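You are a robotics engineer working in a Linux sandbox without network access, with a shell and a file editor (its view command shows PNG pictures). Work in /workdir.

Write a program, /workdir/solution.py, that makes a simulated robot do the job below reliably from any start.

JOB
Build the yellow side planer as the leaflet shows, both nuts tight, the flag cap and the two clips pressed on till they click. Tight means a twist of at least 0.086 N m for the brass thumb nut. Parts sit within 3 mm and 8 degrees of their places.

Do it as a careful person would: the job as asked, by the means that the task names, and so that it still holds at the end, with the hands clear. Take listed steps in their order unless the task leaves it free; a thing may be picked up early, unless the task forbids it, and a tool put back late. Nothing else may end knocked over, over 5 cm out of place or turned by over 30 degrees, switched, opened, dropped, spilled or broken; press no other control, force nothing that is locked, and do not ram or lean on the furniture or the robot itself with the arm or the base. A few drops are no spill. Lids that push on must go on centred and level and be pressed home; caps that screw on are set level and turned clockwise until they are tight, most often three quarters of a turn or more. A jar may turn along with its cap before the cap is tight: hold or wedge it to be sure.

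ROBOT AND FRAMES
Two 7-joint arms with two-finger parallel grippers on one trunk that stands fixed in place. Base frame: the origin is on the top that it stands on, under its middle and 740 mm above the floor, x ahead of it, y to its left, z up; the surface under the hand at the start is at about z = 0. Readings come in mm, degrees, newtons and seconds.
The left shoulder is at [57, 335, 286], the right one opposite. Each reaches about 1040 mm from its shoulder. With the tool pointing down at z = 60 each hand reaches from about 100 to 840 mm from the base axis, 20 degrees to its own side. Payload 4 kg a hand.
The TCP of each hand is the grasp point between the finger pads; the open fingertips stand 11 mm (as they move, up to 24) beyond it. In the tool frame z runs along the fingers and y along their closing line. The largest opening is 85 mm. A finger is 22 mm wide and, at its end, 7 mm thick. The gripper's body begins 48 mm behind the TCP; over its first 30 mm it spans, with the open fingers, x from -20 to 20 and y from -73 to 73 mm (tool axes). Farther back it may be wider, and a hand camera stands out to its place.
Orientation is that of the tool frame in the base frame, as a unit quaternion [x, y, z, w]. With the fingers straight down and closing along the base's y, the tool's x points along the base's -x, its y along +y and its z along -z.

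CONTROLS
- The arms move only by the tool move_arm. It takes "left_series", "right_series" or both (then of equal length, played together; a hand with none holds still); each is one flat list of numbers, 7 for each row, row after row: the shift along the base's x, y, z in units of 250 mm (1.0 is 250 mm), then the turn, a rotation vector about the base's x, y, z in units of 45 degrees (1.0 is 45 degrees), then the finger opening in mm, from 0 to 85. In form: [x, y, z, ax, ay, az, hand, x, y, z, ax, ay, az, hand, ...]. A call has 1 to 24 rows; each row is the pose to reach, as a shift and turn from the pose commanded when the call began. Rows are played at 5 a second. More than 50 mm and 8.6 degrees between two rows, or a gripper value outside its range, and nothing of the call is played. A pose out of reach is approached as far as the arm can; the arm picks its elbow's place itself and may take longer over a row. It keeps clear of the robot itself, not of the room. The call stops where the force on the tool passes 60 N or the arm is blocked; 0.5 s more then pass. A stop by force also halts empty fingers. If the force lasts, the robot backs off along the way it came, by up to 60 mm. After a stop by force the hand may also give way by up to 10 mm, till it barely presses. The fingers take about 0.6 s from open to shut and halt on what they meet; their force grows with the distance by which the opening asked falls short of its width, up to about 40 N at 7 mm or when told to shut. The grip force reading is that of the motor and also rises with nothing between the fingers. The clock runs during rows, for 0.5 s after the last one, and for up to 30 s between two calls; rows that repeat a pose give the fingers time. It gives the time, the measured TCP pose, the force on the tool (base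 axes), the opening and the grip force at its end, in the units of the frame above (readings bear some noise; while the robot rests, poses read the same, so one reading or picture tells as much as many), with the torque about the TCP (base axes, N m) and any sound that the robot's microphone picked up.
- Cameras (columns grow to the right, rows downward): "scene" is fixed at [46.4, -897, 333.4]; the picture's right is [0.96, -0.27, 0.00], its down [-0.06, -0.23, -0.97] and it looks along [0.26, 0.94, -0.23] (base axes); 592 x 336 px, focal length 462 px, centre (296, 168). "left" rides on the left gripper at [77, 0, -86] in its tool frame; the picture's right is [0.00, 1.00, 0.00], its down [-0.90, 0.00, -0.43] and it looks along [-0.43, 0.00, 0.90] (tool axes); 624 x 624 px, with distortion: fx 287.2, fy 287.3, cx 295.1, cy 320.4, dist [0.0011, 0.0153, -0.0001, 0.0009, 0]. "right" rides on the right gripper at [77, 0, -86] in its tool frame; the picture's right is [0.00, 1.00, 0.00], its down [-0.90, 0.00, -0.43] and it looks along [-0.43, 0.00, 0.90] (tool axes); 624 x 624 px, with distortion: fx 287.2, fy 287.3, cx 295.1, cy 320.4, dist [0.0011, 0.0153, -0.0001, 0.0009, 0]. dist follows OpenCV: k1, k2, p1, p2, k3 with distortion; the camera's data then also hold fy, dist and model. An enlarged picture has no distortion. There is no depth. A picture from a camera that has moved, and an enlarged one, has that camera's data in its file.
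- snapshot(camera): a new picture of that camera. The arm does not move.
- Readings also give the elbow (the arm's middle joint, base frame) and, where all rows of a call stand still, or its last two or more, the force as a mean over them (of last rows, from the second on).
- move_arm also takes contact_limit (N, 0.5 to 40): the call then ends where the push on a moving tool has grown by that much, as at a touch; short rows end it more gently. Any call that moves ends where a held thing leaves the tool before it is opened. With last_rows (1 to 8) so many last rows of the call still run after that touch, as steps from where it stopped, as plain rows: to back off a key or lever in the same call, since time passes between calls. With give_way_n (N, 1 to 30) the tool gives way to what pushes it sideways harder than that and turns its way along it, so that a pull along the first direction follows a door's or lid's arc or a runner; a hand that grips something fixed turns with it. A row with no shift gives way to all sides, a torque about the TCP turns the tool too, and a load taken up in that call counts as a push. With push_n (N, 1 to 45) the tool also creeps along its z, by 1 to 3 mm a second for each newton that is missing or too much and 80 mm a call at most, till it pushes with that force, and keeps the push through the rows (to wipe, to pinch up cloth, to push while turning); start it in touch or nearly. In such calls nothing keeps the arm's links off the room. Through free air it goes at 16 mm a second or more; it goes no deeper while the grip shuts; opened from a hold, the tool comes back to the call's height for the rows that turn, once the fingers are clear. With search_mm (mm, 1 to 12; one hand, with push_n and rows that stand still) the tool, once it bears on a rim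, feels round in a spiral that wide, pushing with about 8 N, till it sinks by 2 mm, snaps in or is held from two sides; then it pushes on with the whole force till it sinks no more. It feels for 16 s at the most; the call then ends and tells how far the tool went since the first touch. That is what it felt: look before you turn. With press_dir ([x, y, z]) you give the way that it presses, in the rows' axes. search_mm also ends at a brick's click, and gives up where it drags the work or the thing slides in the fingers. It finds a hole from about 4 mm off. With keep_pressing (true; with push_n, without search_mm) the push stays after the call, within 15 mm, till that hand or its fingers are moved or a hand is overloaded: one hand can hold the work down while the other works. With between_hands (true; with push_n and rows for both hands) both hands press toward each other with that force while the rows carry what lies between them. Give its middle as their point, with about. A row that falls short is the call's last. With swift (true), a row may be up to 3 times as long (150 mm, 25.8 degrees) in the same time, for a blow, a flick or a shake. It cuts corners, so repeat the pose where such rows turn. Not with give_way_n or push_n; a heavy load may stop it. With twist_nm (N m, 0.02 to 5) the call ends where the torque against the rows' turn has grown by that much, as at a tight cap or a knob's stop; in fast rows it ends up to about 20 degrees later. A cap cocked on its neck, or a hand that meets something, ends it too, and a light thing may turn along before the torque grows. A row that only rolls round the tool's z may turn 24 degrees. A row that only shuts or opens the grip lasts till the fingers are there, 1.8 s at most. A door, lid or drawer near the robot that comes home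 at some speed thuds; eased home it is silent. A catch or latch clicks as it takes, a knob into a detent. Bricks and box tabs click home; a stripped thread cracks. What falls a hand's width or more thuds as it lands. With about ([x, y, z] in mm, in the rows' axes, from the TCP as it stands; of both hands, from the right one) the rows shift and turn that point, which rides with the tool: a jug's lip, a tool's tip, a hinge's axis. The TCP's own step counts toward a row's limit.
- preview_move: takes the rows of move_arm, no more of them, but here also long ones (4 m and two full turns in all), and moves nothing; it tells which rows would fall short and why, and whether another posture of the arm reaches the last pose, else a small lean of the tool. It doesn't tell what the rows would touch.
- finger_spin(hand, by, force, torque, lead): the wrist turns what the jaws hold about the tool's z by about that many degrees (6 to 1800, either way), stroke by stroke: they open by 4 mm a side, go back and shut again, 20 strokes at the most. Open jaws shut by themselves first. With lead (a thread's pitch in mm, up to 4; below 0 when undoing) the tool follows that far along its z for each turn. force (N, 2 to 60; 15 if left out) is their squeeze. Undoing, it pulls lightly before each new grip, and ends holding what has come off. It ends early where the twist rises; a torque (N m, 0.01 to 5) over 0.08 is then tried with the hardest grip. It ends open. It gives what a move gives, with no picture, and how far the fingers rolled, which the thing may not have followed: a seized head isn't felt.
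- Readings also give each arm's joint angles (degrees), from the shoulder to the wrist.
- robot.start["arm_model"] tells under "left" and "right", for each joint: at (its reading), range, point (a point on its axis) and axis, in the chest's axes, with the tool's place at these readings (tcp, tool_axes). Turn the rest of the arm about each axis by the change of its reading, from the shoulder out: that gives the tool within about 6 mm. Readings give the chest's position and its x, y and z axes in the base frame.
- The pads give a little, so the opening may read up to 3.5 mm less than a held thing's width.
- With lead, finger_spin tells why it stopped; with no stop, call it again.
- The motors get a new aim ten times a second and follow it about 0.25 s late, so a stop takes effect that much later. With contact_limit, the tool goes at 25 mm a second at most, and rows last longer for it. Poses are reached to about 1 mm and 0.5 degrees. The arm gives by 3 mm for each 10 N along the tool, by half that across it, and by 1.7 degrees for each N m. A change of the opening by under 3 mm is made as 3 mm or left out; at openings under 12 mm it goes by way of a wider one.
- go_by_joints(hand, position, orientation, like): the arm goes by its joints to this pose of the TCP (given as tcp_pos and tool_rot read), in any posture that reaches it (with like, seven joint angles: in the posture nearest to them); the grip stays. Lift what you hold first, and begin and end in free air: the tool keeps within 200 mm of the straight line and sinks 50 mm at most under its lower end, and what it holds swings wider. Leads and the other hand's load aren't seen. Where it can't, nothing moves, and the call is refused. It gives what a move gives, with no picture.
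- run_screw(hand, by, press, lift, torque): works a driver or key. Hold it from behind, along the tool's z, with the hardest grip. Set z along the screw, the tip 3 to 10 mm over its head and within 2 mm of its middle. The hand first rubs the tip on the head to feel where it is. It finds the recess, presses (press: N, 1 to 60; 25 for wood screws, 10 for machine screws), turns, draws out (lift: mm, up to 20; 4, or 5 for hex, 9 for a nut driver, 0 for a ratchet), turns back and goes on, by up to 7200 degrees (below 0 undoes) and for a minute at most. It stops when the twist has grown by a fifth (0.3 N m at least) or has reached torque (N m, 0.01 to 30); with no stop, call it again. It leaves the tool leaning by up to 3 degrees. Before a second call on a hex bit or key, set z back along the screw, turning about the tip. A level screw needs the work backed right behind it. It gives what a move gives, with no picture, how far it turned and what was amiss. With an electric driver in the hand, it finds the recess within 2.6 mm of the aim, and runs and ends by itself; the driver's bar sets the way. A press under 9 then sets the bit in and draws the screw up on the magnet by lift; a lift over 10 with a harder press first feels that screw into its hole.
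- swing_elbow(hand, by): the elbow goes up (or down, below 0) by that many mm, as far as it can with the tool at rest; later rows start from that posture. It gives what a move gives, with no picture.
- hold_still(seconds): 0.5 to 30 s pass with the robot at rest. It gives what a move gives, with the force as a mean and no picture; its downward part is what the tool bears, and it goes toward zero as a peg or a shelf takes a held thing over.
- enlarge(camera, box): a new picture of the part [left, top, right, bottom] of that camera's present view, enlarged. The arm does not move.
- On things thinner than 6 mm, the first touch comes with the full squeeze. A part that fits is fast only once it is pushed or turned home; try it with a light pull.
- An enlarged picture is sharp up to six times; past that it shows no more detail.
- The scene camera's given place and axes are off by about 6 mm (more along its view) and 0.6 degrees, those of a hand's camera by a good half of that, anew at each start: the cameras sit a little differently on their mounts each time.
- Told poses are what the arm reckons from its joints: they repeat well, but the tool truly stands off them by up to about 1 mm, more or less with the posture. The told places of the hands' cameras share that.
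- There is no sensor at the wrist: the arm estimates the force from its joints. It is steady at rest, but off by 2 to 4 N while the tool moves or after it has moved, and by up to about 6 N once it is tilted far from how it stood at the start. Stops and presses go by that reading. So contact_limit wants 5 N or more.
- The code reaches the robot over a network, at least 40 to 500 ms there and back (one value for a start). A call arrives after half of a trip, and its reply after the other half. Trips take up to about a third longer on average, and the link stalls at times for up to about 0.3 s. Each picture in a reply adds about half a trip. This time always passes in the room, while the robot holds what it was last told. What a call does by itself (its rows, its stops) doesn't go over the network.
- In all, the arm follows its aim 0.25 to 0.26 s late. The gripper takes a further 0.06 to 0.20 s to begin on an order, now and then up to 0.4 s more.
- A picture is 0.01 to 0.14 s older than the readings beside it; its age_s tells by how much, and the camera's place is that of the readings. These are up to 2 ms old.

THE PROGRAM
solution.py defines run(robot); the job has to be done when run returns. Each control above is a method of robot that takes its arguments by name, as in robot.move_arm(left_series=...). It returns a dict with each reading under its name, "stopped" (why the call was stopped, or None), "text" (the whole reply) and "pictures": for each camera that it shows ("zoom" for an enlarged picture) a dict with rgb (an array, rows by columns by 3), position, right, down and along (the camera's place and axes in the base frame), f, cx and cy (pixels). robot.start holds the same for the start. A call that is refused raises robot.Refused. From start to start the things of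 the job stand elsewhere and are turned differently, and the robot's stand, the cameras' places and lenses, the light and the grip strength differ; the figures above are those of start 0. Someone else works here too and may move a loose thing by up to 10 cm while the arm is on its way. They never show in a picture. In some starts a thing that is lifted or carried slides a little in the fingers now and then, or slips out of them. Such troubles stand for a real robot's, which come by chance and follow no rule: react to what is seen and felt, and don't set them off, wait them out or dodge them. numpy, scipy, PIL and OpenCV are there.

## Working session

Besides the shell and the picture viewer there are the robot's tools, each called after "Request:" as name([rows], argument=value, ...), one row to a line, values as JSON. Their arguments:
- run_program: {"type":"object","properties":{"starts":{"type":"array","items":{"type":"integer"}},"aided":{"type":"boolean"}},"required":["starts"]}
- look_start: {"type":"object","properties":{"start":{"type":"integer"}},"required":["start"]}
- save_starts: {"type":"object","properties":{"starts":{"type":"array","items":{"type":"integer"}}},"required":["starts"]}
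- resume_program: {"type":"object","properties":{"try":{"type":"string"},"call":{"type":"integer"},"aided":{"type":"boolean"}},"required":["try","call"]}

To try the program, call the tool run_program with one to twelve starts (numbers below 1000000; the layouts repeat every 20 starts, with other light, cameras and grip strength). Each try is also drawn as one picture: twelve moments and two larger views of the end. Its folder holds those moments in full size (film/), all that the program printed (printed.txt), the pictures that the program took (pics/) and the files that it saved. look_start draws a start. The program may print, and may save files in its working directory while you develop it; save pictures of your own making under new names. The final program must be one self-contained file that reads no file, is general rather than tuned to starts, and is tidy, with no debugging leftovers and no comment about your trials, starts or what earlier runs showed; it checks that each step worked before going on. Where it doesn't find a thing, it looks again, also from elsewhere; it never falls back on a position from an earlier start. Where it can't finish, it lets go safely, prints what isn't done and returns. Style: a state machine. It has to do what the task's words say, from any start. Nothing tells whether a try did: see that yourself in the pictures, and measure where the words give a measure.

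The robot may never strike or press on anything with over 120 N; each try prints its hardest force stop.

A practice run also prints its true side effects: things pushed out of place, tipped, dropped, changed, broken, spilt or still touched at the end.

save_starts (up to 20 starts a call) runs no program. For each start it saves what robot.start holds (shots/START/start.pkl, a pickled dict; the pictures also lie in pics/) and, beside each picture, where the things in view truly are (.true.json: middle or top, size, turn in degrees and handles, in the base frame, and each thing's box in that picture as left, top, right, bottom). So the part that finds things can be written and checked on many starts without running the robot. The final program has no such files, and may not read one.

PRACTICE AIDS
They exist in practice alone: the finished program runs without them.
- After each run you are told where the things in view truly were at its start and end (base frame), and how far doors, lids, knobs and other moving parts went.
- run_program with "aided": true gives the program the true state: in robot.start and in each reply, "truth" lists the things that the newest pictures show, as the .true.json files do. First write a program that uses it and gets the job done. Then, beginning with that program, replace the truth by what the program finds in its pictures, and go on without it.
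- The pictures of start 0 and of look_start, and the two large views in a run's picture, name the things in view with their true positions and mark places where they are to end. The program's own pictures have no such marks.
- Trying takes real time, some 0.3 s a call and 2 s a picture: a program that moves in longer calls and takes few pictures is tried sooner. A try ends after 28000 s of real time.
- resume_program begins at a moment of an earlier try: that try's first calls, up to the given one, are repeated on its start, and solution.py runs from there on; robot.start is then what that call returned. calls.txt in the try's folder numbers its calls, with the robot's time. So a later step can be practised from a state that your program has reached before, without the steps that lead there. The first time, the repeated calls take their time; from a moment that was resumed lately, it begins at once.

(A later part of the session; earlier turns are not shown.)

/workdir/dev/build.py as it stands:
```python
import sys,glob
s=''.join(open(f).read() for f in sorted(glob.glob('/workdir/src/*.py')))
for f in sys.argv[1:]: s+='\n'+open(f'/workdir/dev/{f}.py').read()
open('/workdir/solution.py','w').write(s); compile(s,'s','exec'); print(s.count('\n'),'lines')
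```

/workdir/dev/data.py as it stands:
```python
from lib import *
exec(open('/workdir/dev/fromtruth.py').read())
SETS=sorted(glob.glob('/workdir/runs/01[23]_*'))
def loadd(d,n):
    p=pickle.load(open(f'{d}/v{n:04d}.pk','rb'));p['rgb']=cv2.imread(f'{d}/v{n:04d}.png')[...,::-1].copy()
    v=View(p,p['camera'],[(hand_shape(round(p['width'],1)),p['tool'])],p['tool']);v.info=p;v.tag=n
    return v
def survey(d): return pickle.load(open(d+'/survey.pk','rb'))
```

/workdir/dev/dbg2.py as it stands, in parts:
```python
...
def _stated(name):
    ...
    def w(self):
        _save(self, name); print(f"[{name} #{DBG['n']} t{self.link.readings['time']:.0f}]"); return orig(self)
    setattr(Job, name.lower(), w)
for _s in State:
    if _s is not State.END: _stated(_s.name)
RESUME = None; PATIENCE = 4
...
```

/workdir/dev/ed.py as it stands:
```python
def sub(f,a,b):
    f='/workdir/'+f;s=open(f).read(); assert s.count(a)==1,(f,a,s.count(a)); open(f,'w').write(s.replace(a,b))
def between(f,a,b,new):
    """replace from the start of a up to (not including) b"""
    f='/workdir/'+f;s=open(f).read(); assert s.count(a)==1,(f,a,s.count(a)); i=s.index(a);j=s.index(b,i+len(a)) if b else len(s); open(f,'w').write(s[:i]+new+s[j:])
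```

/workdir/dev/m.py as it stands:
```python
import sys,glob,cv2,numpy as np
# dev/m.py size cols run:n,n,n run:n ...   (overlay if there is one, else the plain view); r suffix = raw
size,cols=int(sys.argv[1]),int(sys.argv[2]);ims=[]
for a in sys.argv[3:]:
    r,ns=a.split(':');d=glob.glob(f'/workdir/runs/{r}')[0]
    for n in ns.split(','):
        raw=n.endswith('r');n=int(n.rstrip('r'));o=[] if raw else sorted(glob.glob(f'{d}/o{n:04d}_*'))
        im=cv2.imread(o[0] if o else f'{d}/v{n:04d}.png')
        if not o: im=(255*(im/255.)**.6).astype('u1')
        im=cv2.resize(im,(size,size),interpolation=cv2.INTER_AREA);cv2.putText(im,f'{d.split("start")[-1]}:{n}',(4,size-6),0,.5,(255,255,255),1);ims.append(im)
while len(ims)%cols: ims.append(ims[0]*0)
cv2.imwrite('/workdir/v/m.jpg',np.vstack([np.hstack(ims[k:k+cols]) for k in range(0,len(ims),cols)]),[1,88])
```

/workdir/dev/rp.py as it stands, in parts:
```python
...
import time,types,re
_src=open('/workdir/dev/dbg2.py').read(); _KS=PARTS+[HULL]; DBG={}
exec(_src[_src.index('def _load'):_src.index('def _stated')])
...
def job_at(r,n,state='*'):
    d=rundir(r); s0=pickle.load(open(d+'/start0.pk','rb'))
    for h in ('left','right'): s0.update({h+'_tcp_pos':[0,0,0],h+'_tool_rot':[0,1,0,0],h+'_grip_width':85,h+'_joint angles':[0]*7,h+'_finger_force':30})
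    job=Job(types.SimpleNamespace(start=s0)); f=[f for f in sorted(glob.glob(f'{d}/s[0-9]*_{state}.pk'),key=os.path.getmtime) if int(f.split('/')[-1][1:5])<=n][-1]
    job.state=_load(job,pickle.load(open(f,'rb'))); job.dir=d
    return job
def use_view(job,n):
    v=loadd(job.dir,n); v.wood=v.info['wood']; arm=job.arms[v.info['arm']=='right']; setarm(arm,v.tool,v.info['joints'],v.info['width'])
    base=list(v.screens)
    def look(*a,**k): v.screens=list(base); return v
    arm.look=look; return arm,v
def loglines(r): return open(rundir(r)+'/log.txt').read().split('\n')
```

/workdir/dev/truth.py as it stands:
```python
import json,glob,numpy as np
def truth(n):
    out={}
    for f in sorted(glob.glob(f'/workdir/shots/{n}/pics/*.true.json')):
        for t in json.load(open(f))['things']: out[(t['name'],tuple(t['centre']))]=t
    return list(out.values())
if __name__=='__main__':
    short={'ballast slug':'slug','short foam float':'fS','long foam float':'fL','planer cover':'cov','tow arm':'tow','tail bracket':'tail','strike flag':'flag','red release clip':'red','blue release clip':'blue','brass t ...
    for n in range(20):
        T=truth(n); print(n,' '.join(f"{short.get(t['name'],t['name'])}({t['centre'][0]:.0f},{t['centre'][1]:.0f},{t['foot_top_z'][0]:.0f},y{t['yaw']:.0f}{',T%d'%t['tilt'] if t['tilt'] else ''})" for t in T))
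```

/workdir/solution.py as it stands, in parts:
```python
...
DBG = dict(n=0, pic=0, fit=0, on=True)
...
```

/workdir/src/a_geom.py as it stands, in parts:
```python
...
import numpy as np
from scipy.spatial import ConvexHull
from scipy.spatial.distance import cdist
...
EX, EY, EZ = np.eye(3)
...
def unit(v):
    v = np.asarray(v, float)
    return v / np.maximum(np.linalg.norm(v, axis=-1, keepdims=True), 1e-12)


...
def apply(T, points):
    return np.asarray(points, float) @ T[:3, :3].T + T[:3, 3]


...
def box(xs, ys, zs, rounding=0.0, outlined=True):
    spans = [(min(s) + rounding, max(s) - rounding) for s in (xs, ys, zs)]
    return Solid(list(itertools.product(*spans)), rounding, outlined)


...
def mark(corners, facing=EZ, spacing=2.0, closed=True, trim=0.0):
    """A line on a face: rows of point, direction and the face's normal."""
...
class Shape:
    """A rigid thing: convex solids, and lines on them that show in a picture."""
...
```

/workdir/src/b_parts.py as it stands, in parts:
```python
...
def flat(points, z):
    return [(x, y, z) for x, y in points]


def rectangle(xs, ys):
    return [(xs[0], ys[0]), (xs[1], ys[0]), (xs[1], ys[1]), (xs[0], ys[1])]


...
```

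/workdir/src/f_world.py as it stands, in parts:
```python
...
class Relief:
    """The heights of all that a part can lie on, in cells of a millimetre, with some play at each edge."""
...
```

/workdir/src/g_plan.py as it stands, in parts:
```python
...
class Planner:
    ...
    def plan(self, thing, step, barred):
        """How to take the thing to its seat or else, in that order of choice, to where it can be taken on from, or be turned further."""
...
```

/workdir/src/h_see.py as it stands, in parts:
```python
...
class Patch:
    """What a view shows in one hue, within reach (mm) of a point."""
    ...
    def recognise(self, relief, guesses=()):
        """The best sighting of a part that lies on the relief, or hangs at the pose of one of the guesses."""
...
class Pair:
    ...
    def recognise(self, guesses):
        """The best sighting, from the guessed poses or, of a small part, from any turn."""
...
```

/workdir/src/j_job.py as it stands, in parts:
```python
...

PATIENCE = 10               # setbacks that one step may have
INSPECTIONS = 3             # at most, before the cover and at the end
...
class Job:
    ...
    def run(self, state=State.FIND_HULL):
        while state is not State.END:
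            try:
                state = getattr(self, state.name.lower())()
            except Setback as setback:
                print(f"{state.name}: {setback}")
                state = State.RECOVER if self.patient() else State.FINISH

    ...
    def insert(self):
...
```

View /workdir/runs/027_start73/film.png

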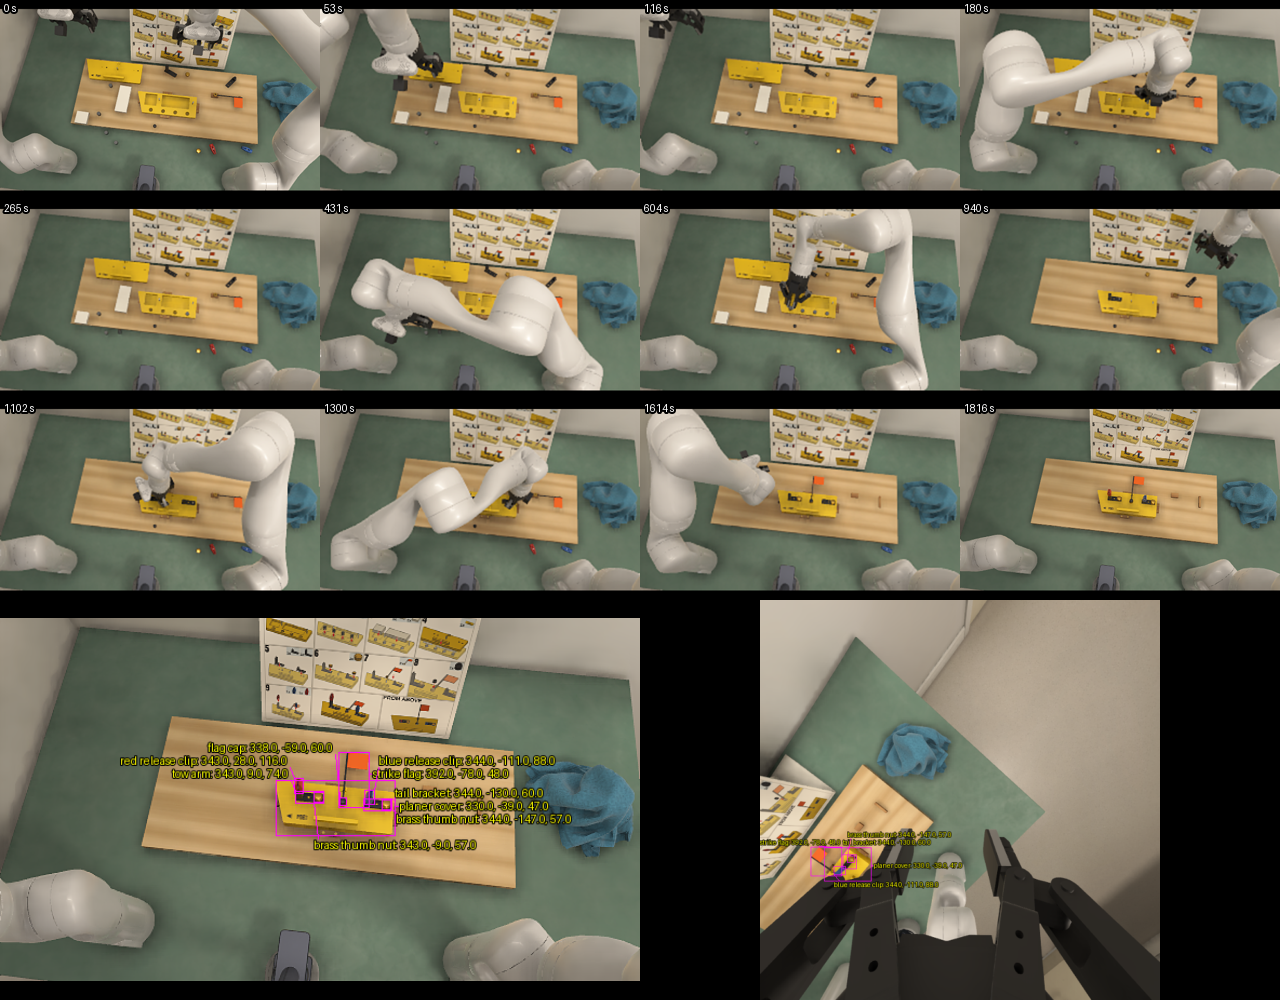

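```bash
cd /workdir && sed -n '/^\[SET_ASIDE #622/,$p' runs/027_start73/log.txt | cut -c1-190 | grep -v "go_by_\|move_a[0-9]* [lr]  p" | head -70; sed -n '/== long foam/,/== cover/p' runs/027_start73/log.txt | grep -v "go_by_" | cut -c1-170 | head -50
```

```text
[SET_ASIDE #622 t1711]
   inhand#623 d[-0.2 -0.   0.1  0.2 -0.3 -0.1] s0.95 n178 w41.9 0.1s
  #625 t1714 move_a3 r {'contact_limit': 6.0} p[436.8 198.6  46.3] F[-1.9  0.   4.3] M[0.1, -0.07, 0.13] w41.9 g37.7  
   feel#625 free d[-0.2  0.   1.8 -0.2 -0.   0.1] F[-1.9  0.   4.3]
[CHOOSE #627 t1716]
== blue clip[435.2 199.6  25.9] up[-1.  0.  0.] l c3.2 lean 30/60 w15/27 g0.2   0s
[APPROACH #627 t1716]
   confirm#632 blue clip[435.3 200.2  25.8] up[-1. -0. -0.] s0.89 f0.86 v1.00 w2.15 d[ 0.1  0.6 -0.1 -0.1  0.   0. ]
[GRASP #632 t1734]
  #634 t1738 move_a9 l {'contact_limit': 10.0} p[438.5 205.9  46.9] F[ 0.5 -1.8  0.7] M[0.25, 0.07, -0.07] w26.8 g0.1  
   feel#634 free d[ 0.1 -0.1  0.2  0.1  0.1 -0. ] F[ 0.5 -1.8  0.7]
[CARRY #636 t1741]
   inhand#637 d[-0.1  0.1  0.4 -0.   1.3  0.1] s0.95 n146 w14.8 0.1s
[SET_ASIDE #638 t1747]
   inhand#639 d[-0.  -0.   0.1  0.   0.3 -0. ] s0.95 n148 w14.8 0.1s
  #641 t1750 move_a3 l {'contact_limit': 6.0} p[441.1 199.9  47. ] F[-1.7 -1.2  2.7] M[0.31, -0.07, 0.16] w14.8 g38.0  
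   feel#641 free d[ 0.2  0.   1.2 -0.1  0.1  0.1] F[-1.7 -1.2  2.7]
[CHOOSE #643 t1752]
== blue clip[435.2 199.6  25.9] up[-1.  0.  0.] l c3.2 lean 30/60 w15/27 g0.2   0s
[APPROACH #643 t1752]
   confirm#645 blue clip[435.7 199.6  25.8] up[-1.  0. -0.] s0.90 f0.85 v1.00 w2.15 d[ 0.5 -0.  -0.1  0.   0.1 -0. ]
[GRASP #645 t1754]
  #647 t1758 move_a9 l {'contact_limit': 10.0} p[441.8 199.9  46.2] F[-1.9  1.6  0.4] M[-0.19, -0.17, 0.32] w26.8 g0.0  
   feel#647 free d[-0.1 -0.  -0.4 -0.2 -0.1  0.2] F[-1.9  1.6  0.4]
[CARRY #649 t1761]
   inhand#650 d[-0.1  0.1  0.8 -0.1  1.8  0.1] s0.91 n145 w14.8 0.1s
[INSERT #653 t1774]
   base#654 d[ 0.8 -0.3 -1.5  0.1 -0.1  0.1] s0.92/0.86 n170
   inhand#655 d[-0.3  0.   0.4 -0.   0.2  0.1] s0.94 n149 w14.8 0.1s
  #657 t1779 move_a6 l {'contact_limit': 8.0} p[ 322.4 -112.   102. ] F[-2.6  1.2 -0.9] M[-0.14, -0.24, -0.18] w14.8 g37.4  stopped in row 4 (left hand): the force on the tool changed by as 
   feel#657 hit d[-0.4 -0.3 12.1  0.1  0.3  0. ] F[-2.6  1.2 -0.9]
   inhand#658 d[-0.1 -0.   0.2 -0.   0.1  0. ] s0.93 n135 w14.8 0.1s
  #659 t1781 move_a5 l {'contact_limit': 18.0} p[ 322.3 -112.1  101.9] F[-1.9 -1.4 -1.8] M[-0.04, -0.37, 0.23] w14.8 g38.1  stopped in row 5 (left hand): the force on the tool changed by as 
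   feel#659 hit d[-0.5 -0.4 12.  -0.1 -0.4  0.3] F[-1.9 -1.4 -1.8]
   inhand#660 d[-0.1 -0.   0.1 -0.  -0.  -0. ] s0.93 n136 w14.8 0.1s
  #661 t1784 move_a1 l {'push_n': 12, 'search_mm': 4, 'press_dir': [0, 0, -1]} p[ 321.5 -111.7   94.7] F[-1.4 -1.7  2.5] M[0.06, 0.04, 0.22] w14.8 g38.4  the left tool went since the first t
   inhand#662 d[-0.   0.   0.1 -0.  -0.1  0. ] s0.94 n132 w14.8 0.1s
   lower#662 ok h2.8 e0
[PRESS #662 t1784]
[RELEASE #668 t1793]
   base#671 d[-0.5  0.6 -0.8 -0.   0.  -0. ] s0.97/0.97 n154
   seat#672 blue clip d[-0.   0.3  1.3  0.1 -0.3  0.8] s0.94/0.94 n204
[CHOOSE #672 t1796]
[INSPECT #672 t1796]
   base#676 d[ 0.3 -0.5 -1.4 -0.1 -0.1 -0. ] s0.88/0.88 n344
   seat#677 flag cap d[ 0.   0.2  0.4 -0.   0.2  0. ] s0.88/0.88 n96
   seat#678 red clip d[-0.4  0.   0.  -0.3  0.4 -0.2] s0.93/0.93 n181
   seat#679 blue clip d[ 0.4  0.7  1.3 -0.1  0.2  0.9] s0.94/0.94 n152
[CHOOSE #679 t1805]
[FINISH #679 t1805]
The planer is built.
== long foam [335.4 138.8  27. ] up[ 0. -0.  1.] l c1.1 lean 0/0 w49/61 g0.0   1s
[APPROACH #224 t611]
  #225 t614 move_a3 r  p[317.2  16.7 216.5] F[ 0.1 -0.3 -0.5] M[0.12, 0.18, -0.16] w23.6 g0.0  
  #228 t624 move_a5 l  p[335.5 139.1 106.8] F[ 0.1 -0.7 -0.2] M[0.17, 0.11, 0.09] w61.2 g0.1  
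   confirm#229 long foam [330.3 140.3  26.6] up[-0. -0.  1.] s0.84 f0.95 v1.00 w2.22 d[-5.2  1.5 -0.4 -0.   0.   0. ]
[GRASP #229 t624]
  #230 t625 move_a1 l  p[329.9 140.4  96.1] F[-2.3 -1.5 -0.3] M[0.41, -0.36, 0.2] w61.2 g0.0  
  #231 t628 move_a9 l {'contact_limit': 10.0} p[330.2 140.8  51.3] F[-2.9  1.7 -1.3] M[-0.26, -0.49, 0.08] w61.2 g0.2  
   feel#231 free d[-0.   0.2 -0.1  0.  -0.1 -0. ] F[-2.9  1.7 -1.3]
  #232 t629 move_a1 l  p[330.2 140.8  52.3] F[-3.1  0.5  1. ] M[-0.1, -0.48, 0.03] w41.6 g3.7  
  #233 t631 move_a4 l  p[329.9 140.4  76.6] F[-0.5  1.   0.4] M[-0.13, -0.08, -0.12] w41.6 g3.9  
[CARRY #233 t631]
   inhand#234 d[-0.3  0.   3.2  0.1  0.2  0.1] s0.92 n237 w41.6 0.8s
  #235 t638 move_a24 l  p[345.4 -67.8 122.8] F[-1.6  0.6 -0.6] M[0.02, -0.23, 0.06] w41.6 g3.4  
  #236 t639 move_a3 l  p[343.4 -77.2  82.4] F[-1.9 -0.8 -0.3] M[0.13, -0.17, -0.05] w41.6 g3.5  
[INSERT #236 t639]
   base#237 d[ 0.1  0.2 -0.2  0.1  0.  -0.1] s0.96/0.96 n208
   inhand#238 d[ 0.2  0.  -0.3 -0.   0.1 -0. ] s0.89 n245 w41.6 0.1s
  #239 t641 move_a3 l  p[343.  -76.5  71. ] F[-1.6  0.4 -0.6] M[-0.12, -0.15, 0.07] w41.6 g4.0  
  #240 t643 move_a5 l {'contact_limit': 8.0} p[343.5 -76.2  60.5] F[-0.6  0.1  4.7] M[0.22, -0.02, 0.06] w41.6 g4.2  
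   feel#240 free d[-0.   0.2  2.1  0.  -0.2  0.2] F[-0.6  0.1  4.7]
   inhand#241 d[ 3.7  0.  -1.8 -0.   4.8  0.1] s0.98 n245 w41.6 0.7s
   lower#241 MISS h8.5 e1
  #242 t645 move_a3 l  p[343.2 -76.6  82.6] F[-1.3  0.7 -1. ] M[-0.17, -0.06, 0.03] w41.6 g3.5  
   base#243 d[-0.   0.7 -0.2  0.   0.  -0. ] s0.98/0.98 n205
   inhand#244 d[ 0.  -0.   0.1 -0.1 -0.   0. ] s0.98 n246 w41.6 0.1s
  #245 t648 move_a3 l  p[342.8 -74.4  69.7] F[-0.6 -0.2  0.7] M[-0.03, -0.16, 0.06] w41.6 g3.5  
  #246 t649 move_a4 l {'contact_limit': 8.0} p[343.  -75.2  59.1] F[-1.5 -0.1 -1.5] M[0.04, -0.3, -0.02] w41.6 g3.2  
   feel#246 free d[-0.4 -0.4  0.2  0.1 -0.   0.2] F[-1.5 -0.1 -1.5]
   inhand#247 d[-0.2 -0.   0.   0.1  0.1  0. ] s0.97 n192 w41.6 0.1s
   lower#247 ok h3.2 e3
[RELEASE #247 t649]
  #248 t651 move_a1 l  p[343.1 -75.1  59.4] F[-1.5 -0.1 -1.5] M[0.04, -0.3, -0.01] w57.2 g0.1  
  #249 t652 move_a3 l  p[343.5 -74.6 104.4] F[-1.  -0.1 -1.1] M[0.05, -0.05, 0.19] w57.2 g0.0  
   seat#250 long foam  d[-0.3 -0.5  0.4  0.  -0.1  0.2] s1.00/1.00 n235
[CHOOSE #250 t652]
== short foam[235.5 292.6  26.9] up[ 0. -0.  1.] r c1.4 lean 0/0 w49/61 g0.4   2s
[APPROACH #250 t652]
  #251 t656 move_a3 l  p[343.6 -74.3 217.1] F[-2.6  2.6  0. ] M[-0.3, -0.39, -0.11] w57.2 g0.0  
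  #254 t668 move_a5 r  p[236.2 302.4 105.8] F[-1.2  1.4  0.3] M[-0.22, -0.18, -0.17] w61.6 g0.0  
   confirm#255 short foam[234.9 294.   26.7] up[-0. -0.  1.] s0.99 f0.95 v1.00 w2.37 d[-0.6  1.4 -0.2 -0.1  0.1  0.2]
[GRASP #255 t668]
  #256 t669 move_a1 r  p[234.6 304.3  95.3] F[ 0.2  0.4 -0.8] M[0.1, 0.2, 0.01] w61.6 g0.1  
  #257 t672 move_a9 r {'contact_limit': 10.0} p[235.  303.6  50.8] F[-0.6  1.   0.9] M[-0.04, -0.11, -0.09] w61.6 g0.1  
   feel#257 free d[-0.3 -0.4 -0.1 -0.  -0.3 -0. ] F[-0.6  1.   0.9]
  #258 t673 move_a1 r  p[235.9 304.3  52. ] F[-1.3  1.1  3.2] M[-0.04, -0.18, -0.08] w41.6 g3.6  
  #259 t675 move_a4 r  p[235.3 304.1  75.9] F[ 0.   0.3 -1.3] M[-0.02, -0.07, -0.09] w41.6 g3.5  
[CARRY #259 t675]
   inhand#260 d[0.4 0.5 0.7 0.1 0.9 0.1] s0.85 n234 w41.6 0.1s
  #261 t680 move_a21 r  p[343.7  36.2  79.4] F[-0.8  0.2 -0.3] M[0.23, -0.06, -0.07] w41.6 g3.5  
```

```bash
cd /workdir && python3 dev/m.py 450 3 027_start73:229,234,238,241,244,260
```

```text
(no output)
```

View /workdir/v/m.jpg

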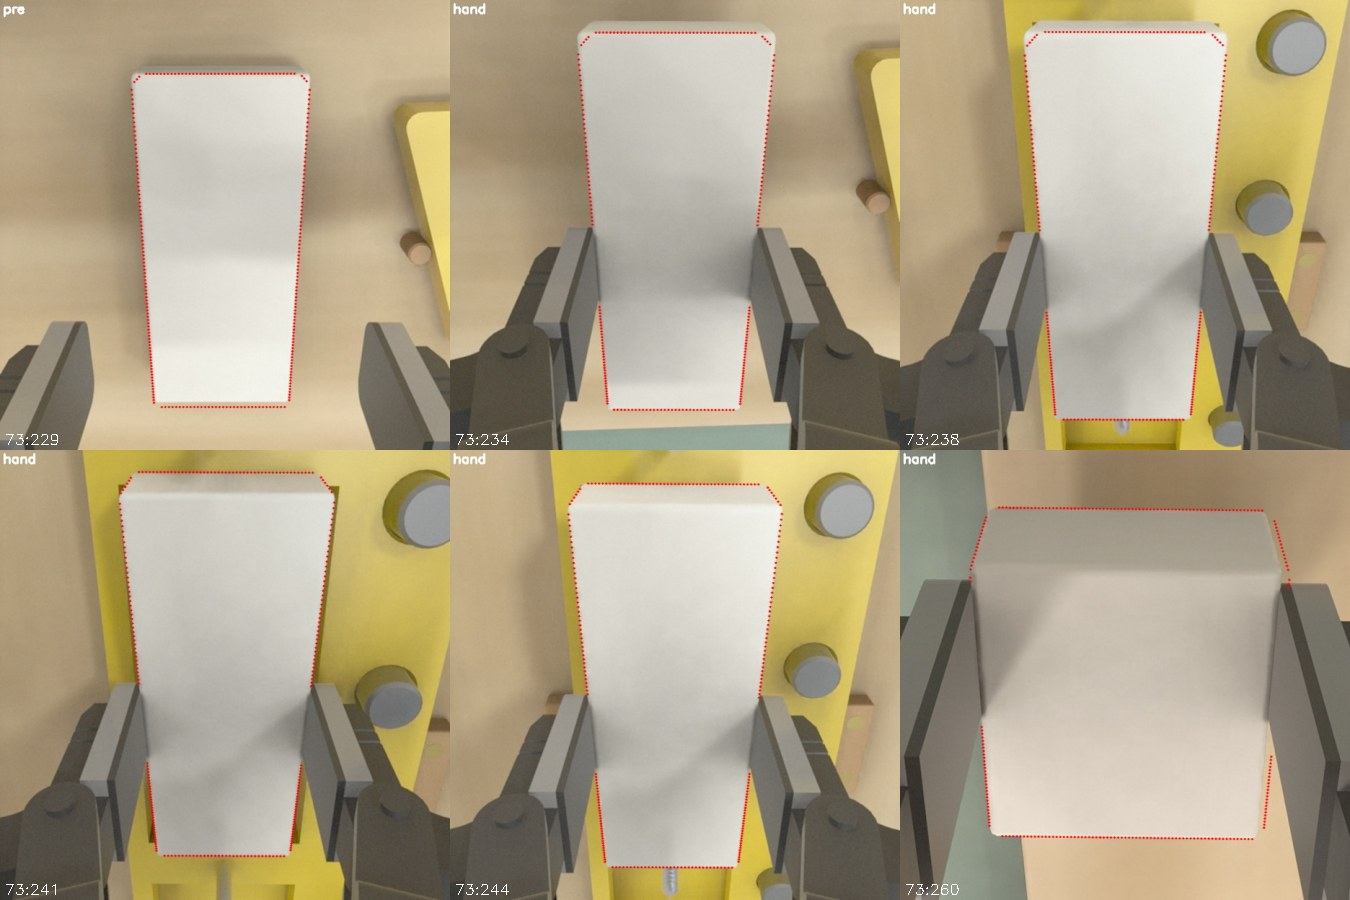

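```bash
cd /workdir && sed -n 145,203p src/a_geom.py && grep -n -A6 "def foam_shape" src/b_parts.py && cat dev/t_foam.py | head -40
```

```text
def mark(corners, facing=EZ, spacing=2.0, closed=True, trim=0.0):
    """A line on a face: rows of point, direction and the face's normal."""
    corners = np.asarray(corners, float)
    rows = []
    for a, b in zip(corners, np.roll(corners, -1, axis=0) if closed else corners[1:]):
        length = np.linalg.norm(b - a) - 2 * trim
        n = max(1, round(length / spacing))
        for s in trim + (np.arange(n) + 0.5) * length / n:
            rows.append(np.r_[a + unit(b - a) * s, unit(b - a), facing])
    return np.array(rows)


def round_mark(x, y, z, radius, facing=EZ, count=24):
    points = ring(x, y, z, radius, count)
    return np.c_[points, np.cross(EZ, unit(points - (x, y, z))), np.tile(facing, (count, 1))]


class Shape:
    """A rigid thing: convex solids, and lines on them that show in a picture."""

    def __init__(self, solids, marks=()):
        self.solids = list(solids)
        self.marks = np.vstack(marks) if len(marks) else np.zeros((0, 9))
        self._skins = {}

    def skin(self, spacing=2.5):
        if spacing not in self._skins:
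            self._skins[spacing] = np.vstack([s.skin(spacing) for s in self.solids])
        return self._skins[spacing]

    def middle(self):
        return (self.skin().min(axis=0) + self.skin().max(axis=0)) / 2

    def size(self):
        return float(np.ptp(self.skin(), axis=0).max())

    def gap(self, points):
        return np.min([s.gap(points) for s in self.solids], axis=0)

    def hides(self, T, eye, points, grown=0.0):
        back = inv(T)
        eye, points = apply(back, eye), apply(back, points)
        hidden = np.zeros(len(points), bool)
        for solid in self.solids:
            hidden |= solid.hides(eye, points, grown)
        return hidden

    def squashed(self, across, width):
        """The shape as it looks when it is pinched to that width along a direction."""
        scale = np.eye(3) - np.outer(across, across) * (1 - width / np.ptp(self.skin() @ across))
        return Shape([Solid(s.corners @ scale, s.rounding, s.outlined) for s in self.solids],
                     [np.c_[self.marks[:, :3] @ scale, self.marks[:, 3:]]])

    def lowest(self, T):
        return min(apply(T, s.corners)[:, 2].min() - s.rounding for s in self.solids)
60:def foam_shape(length):
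61-    return Shape([box((-24.4, 24.4), (0.15 - length / 2, length / 2 - 0.15), (0, 18), 1.6)])
62-
63-
64-def slug_shape():
65-    return Shape([lathe([(6.7, 0), (7.45, 1.5), (7.45, 16.5), (6.7, 18)])],
66-                 [round_mark(0, 0, 18, 6.7), round_mark(0, 0, 0, 6.7, -EZ)])
from data import *
d='/workdir/runs/017_start21'
ims=[]
for n,s in ((137,136),(142,140),(145,140)):
    st=pickle.load(open(f'{d}/s0136_CARRY.pk','rb')); v=loadd(d,n); held=st['held']
    for w in (0,1,2,3):
        sh=LONG_FOAM.shape.squashed(held[1,:3],v.info['width']+w)
        f=fit_shape(sh,held,v.within(v.tool),(.6,.4,.6,.7,1.5,.7),1.5); print(n,w,step_between(held,f.pose),round(f.support,2),f.count)
        if w==0: ims.append(draw(v,[(sh,v.tool@f.pose)],.8))
tile(ims,3,'/workdir/v/m.jpg')
```

```bash
cd /workdir && cat > dev/t_conf.py <<'EOF'
from rp import *
from truth import truth
np.set_printoptions(precision=1,suppress=True)
pat=sys.argv[1]
for d in sorted(sum([glob.glob(f'/workdir/runs/{a}*') for a in sys.argv[2:]],[])):
  r=d.split('/')[-1]; out=[]
  tr=[x for x in map(thing_of,[t for t in truth(int(r.split('start')[1])%20) if 'yaw' in t]) if x]
  if not os.path.exists(d+'/start0.pk'): continue
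  for l in loglines(r):
    m=re.match(r'   confirm#(\d+) '+pat,l)
    if not m: continue
    n=int(m[1]); job=job_at(r,n-1,'APPROACH'); th=job.plan.thing; arm,v=use_view(job,n)
    v=job.eyes.look(arm,without=th)
    s=Patch(v,[th.kind],apply(th.pose,th.kind.painted.middle),10).recognise(Relief(job.world,without=th),[th])
    t=min((t for t in tr if t.kind is th.kind),key=lambda t:np.linalg.norm(t.middle-s.thing.middle))
    out.append(f"#{n} {th.kind.name[:5]} {(s.thing.middle-t.middle)[:2]} s{s.support:.2f}")
  print(r,' '.join(out))
EOF
python3 dev/t_conf.py '(long|short)' 021 025 > /tmp/a.txt; cat > /tmp/e4.py <<'EOF'
import sys,re; sys.path.insert(0,'/workdir/dev')
from ed import *
sub('src/b_parts.py','''    return Shape([box((-24.4, 24.4), (0.15 - length / 2, length / 2 - 0.15), (0, 18), 1.6)])
''','''    half = length / 2 - 0.15
    top = flat(rectangle((-24.15, 24.15), (0.25 - half, half - 0.25)), 17.75)
    creases = [mark([a, b], unit((a + b) * (1, 1, 0)) + 0.13 * EZ, 1.5, closed=False, trim=2) for a, b in zip(top, np.roll(top, -1, axis=0))]
    return Shape([box((-24.4, 24.4), (-half, half), (0, 18), 1.6)], creases)
''')
EOF
python3 /tmp/e4.py; grep -n -A3 "^def flat\|^def rectangle" src/b_parts.py; python3 dev/t_conf.py '(long|short)' 021 025 > /tmp/b.txt; paste -d'\n' /tmp/a.txt /tmp/b.txt | cut -c1-150
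```

```text
16:def flat(points, z):
17-    return [(x, y, z) for x, y in points]
18-
19-
20:def rectangle(xs, ys):
21-    return [(xs[0], ys[0]), (xs[1], ys[0]), (xs[1], ys[1]), (xs[0], ys[1])]
22-
23-
021_start42 
021_start42 
021_start43 #122 long  [0.3 2.3] s0.86 #140 short [0.2 0.1] s0.98
021_start43 #122 long  [0.3 0.1] s0.97 #140 short [0.2 0.1] s0.95
021_start46 
021_start46 
021_start47 #116 long  [0.1 0.8] s0.99 #118 long  [0.1 0.9] s0.99 #136 short [-0.2  1.4] s0.99
021_start47 #116 long  [0.1 0.7] s0.98 #118 long  [0.1 0.8] s0.98 #136 short [-0.2  1.4] s0.99
021_start48 #120 long  [ 1.  -0.6] s0.99 #138 short [1.1 0.6] s0.99
021_start48 #120 long  [ 1.  -0.6] s0.98 #138 short [1.1 0.6] s0.98
021_start49 
021_start49 
021_start50 #131 long  [0.8 0.6] s0.99 #149 short [1.6 0.8] s0.98 #169 short [-0.7  0.2] s0.98
021_start50 #131 long  [0.8 0.5] s0.98 #149 short [1.6 0.8] s0.96 #169 short [-0.6  0.2] s0.96
021_start51 
021_start51 
021_start52 
021_start52 
021_start53 
021_start53 
021_start54 
021_start54 
021_start55 
021_start55 
025_start62 #230 long  [-0.8  1.8] s0.87 #255 short [-0.3 -0.4] s1.00
025_start62 #230 long  [-0.  -0.1] s0.97 #255 short [-0.3 -0.4] s0.91
025_start63 #131 long  [0.1 2. ] s0.88 #155 short [0.8 0.6] s0.98
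025_start63 #131 long  [0.1 0.1] s0.98 #155 short [0.8 0.6] s0.93
025_start66 #124 long  [0.2 0.9] s0.99 #143 short [ 0.4 -0.2] s1.00
025_start66 #124 long  [0.2 0.9] s0.98 #143 short [ 0.4 -0.2] s0.93
025_start69 
025_start69 
025_start71 #130 long  [-0.3  3. ] s0.86 #148 short [-0.5  0.6] s0.99
025_start71 #130 long  [-0.3  0.4] s0.98 #148 short [-0.5  0.6] s0.98
025_start72 #173 long  [0.1 2.7] s0.88 #199 short [0.3 0.4] s1.00
025_start72 #173 long  [0.1 0.5] s0.98 #199 short [0.3 0.4] s0.95
025_start73 
025_start73 
025_start74 
025_start74 
025_start75 #153 long  [ 0.7 -0.7] s0.99 #173 short [ 0.2 -0.5] s0.99
025_start75 #153 long  [ 0.7 -0.7] s0.93 #173 short [ 0.2 -0.5] s0.96
025_start76 #114 long  [-1.9  3.6] s0.83 #134 short [-1.8 -1.1] s0.39 #152 short [-83.2  -4.5] s1.00
025_start76 #114 long  [0.3 0.2] s0.93 #134 short [-1.8 -1.1] s0.38 #152 short [-83.2  -4.5] s0.99
025_start77 
025_start77 
025_start78 #114 long  [-0.8  2.1] s0.87 #132 short [-0.7  0.2] s0.98
025_start78 #114 long  [-0.8 -0.1] s0.95 #132 short [-0.7  0.2] s0.96
```

```bash
cd /workdir && sed -n 1,19p src/a_geom.py && cat > /tmp/e5.py <<'EOF'
import sys,re; sys.path.insert(0,'/workdir/dev')
from ed import *
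sub('src/j_job.py','''            except Setback as setback:
''','''            except (Setback, *MISREADINGS) as setback:
''')
sub('src/j_job.py','''PATIENCE = 10 ''','''MISREADINGS = ValueError, cv2.error, QhullError        # what a picture that shows nothing usable can lead to
PATIENCE = 10 ''')
sub('src/a_geom.py','import ConvexHull','import ConvexHull, QhullError')
sub('dev/dbg2.py','''print(f"[{name} #{DBG['n']} t{self.link.readings['time']:.0f}]"); return orig(self)
''','''print(f"[{name} #{DBG['n']} t{self.link.readings['time']:.0f}]")
        try: return orig(self)
        except MISREADINGS: print(traceback.format_exc()); raise
''')
EOF
python3 /tmp/e5.py && python3 dev/build.py debug dbg2 && python3 -c "import solution" && grep -n "^from\|^import" solution.py
```

```text
import collections
import contextlib
import enum
import functools
import heapq
import itertools
from dataclasses import dataclass

import cv2
import numpy as np
from scipy.spatial import ConvexHull
from scipy.spatial.distance import cdist
from scipy.spatial.transform import Rotation

EX, EY, EZ = np.eye(3)


# ---------------------------------------------------------------- poses (4 x 4, mm and degrees)

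2483 lines
1:import collections
2:import contextlib
3:import enum
4:import functools
5:import heapq
6:import itertools
7:from dataclasses import dataclass
9:import cv2
10:import numpy as np
11:from scipy.spatial import ConvexHull, QhullError
12:from scipy.spatial.distance import cdist
13:from scipy.spatial.transform import Rotation
2351:import pickle, time, traceback
```

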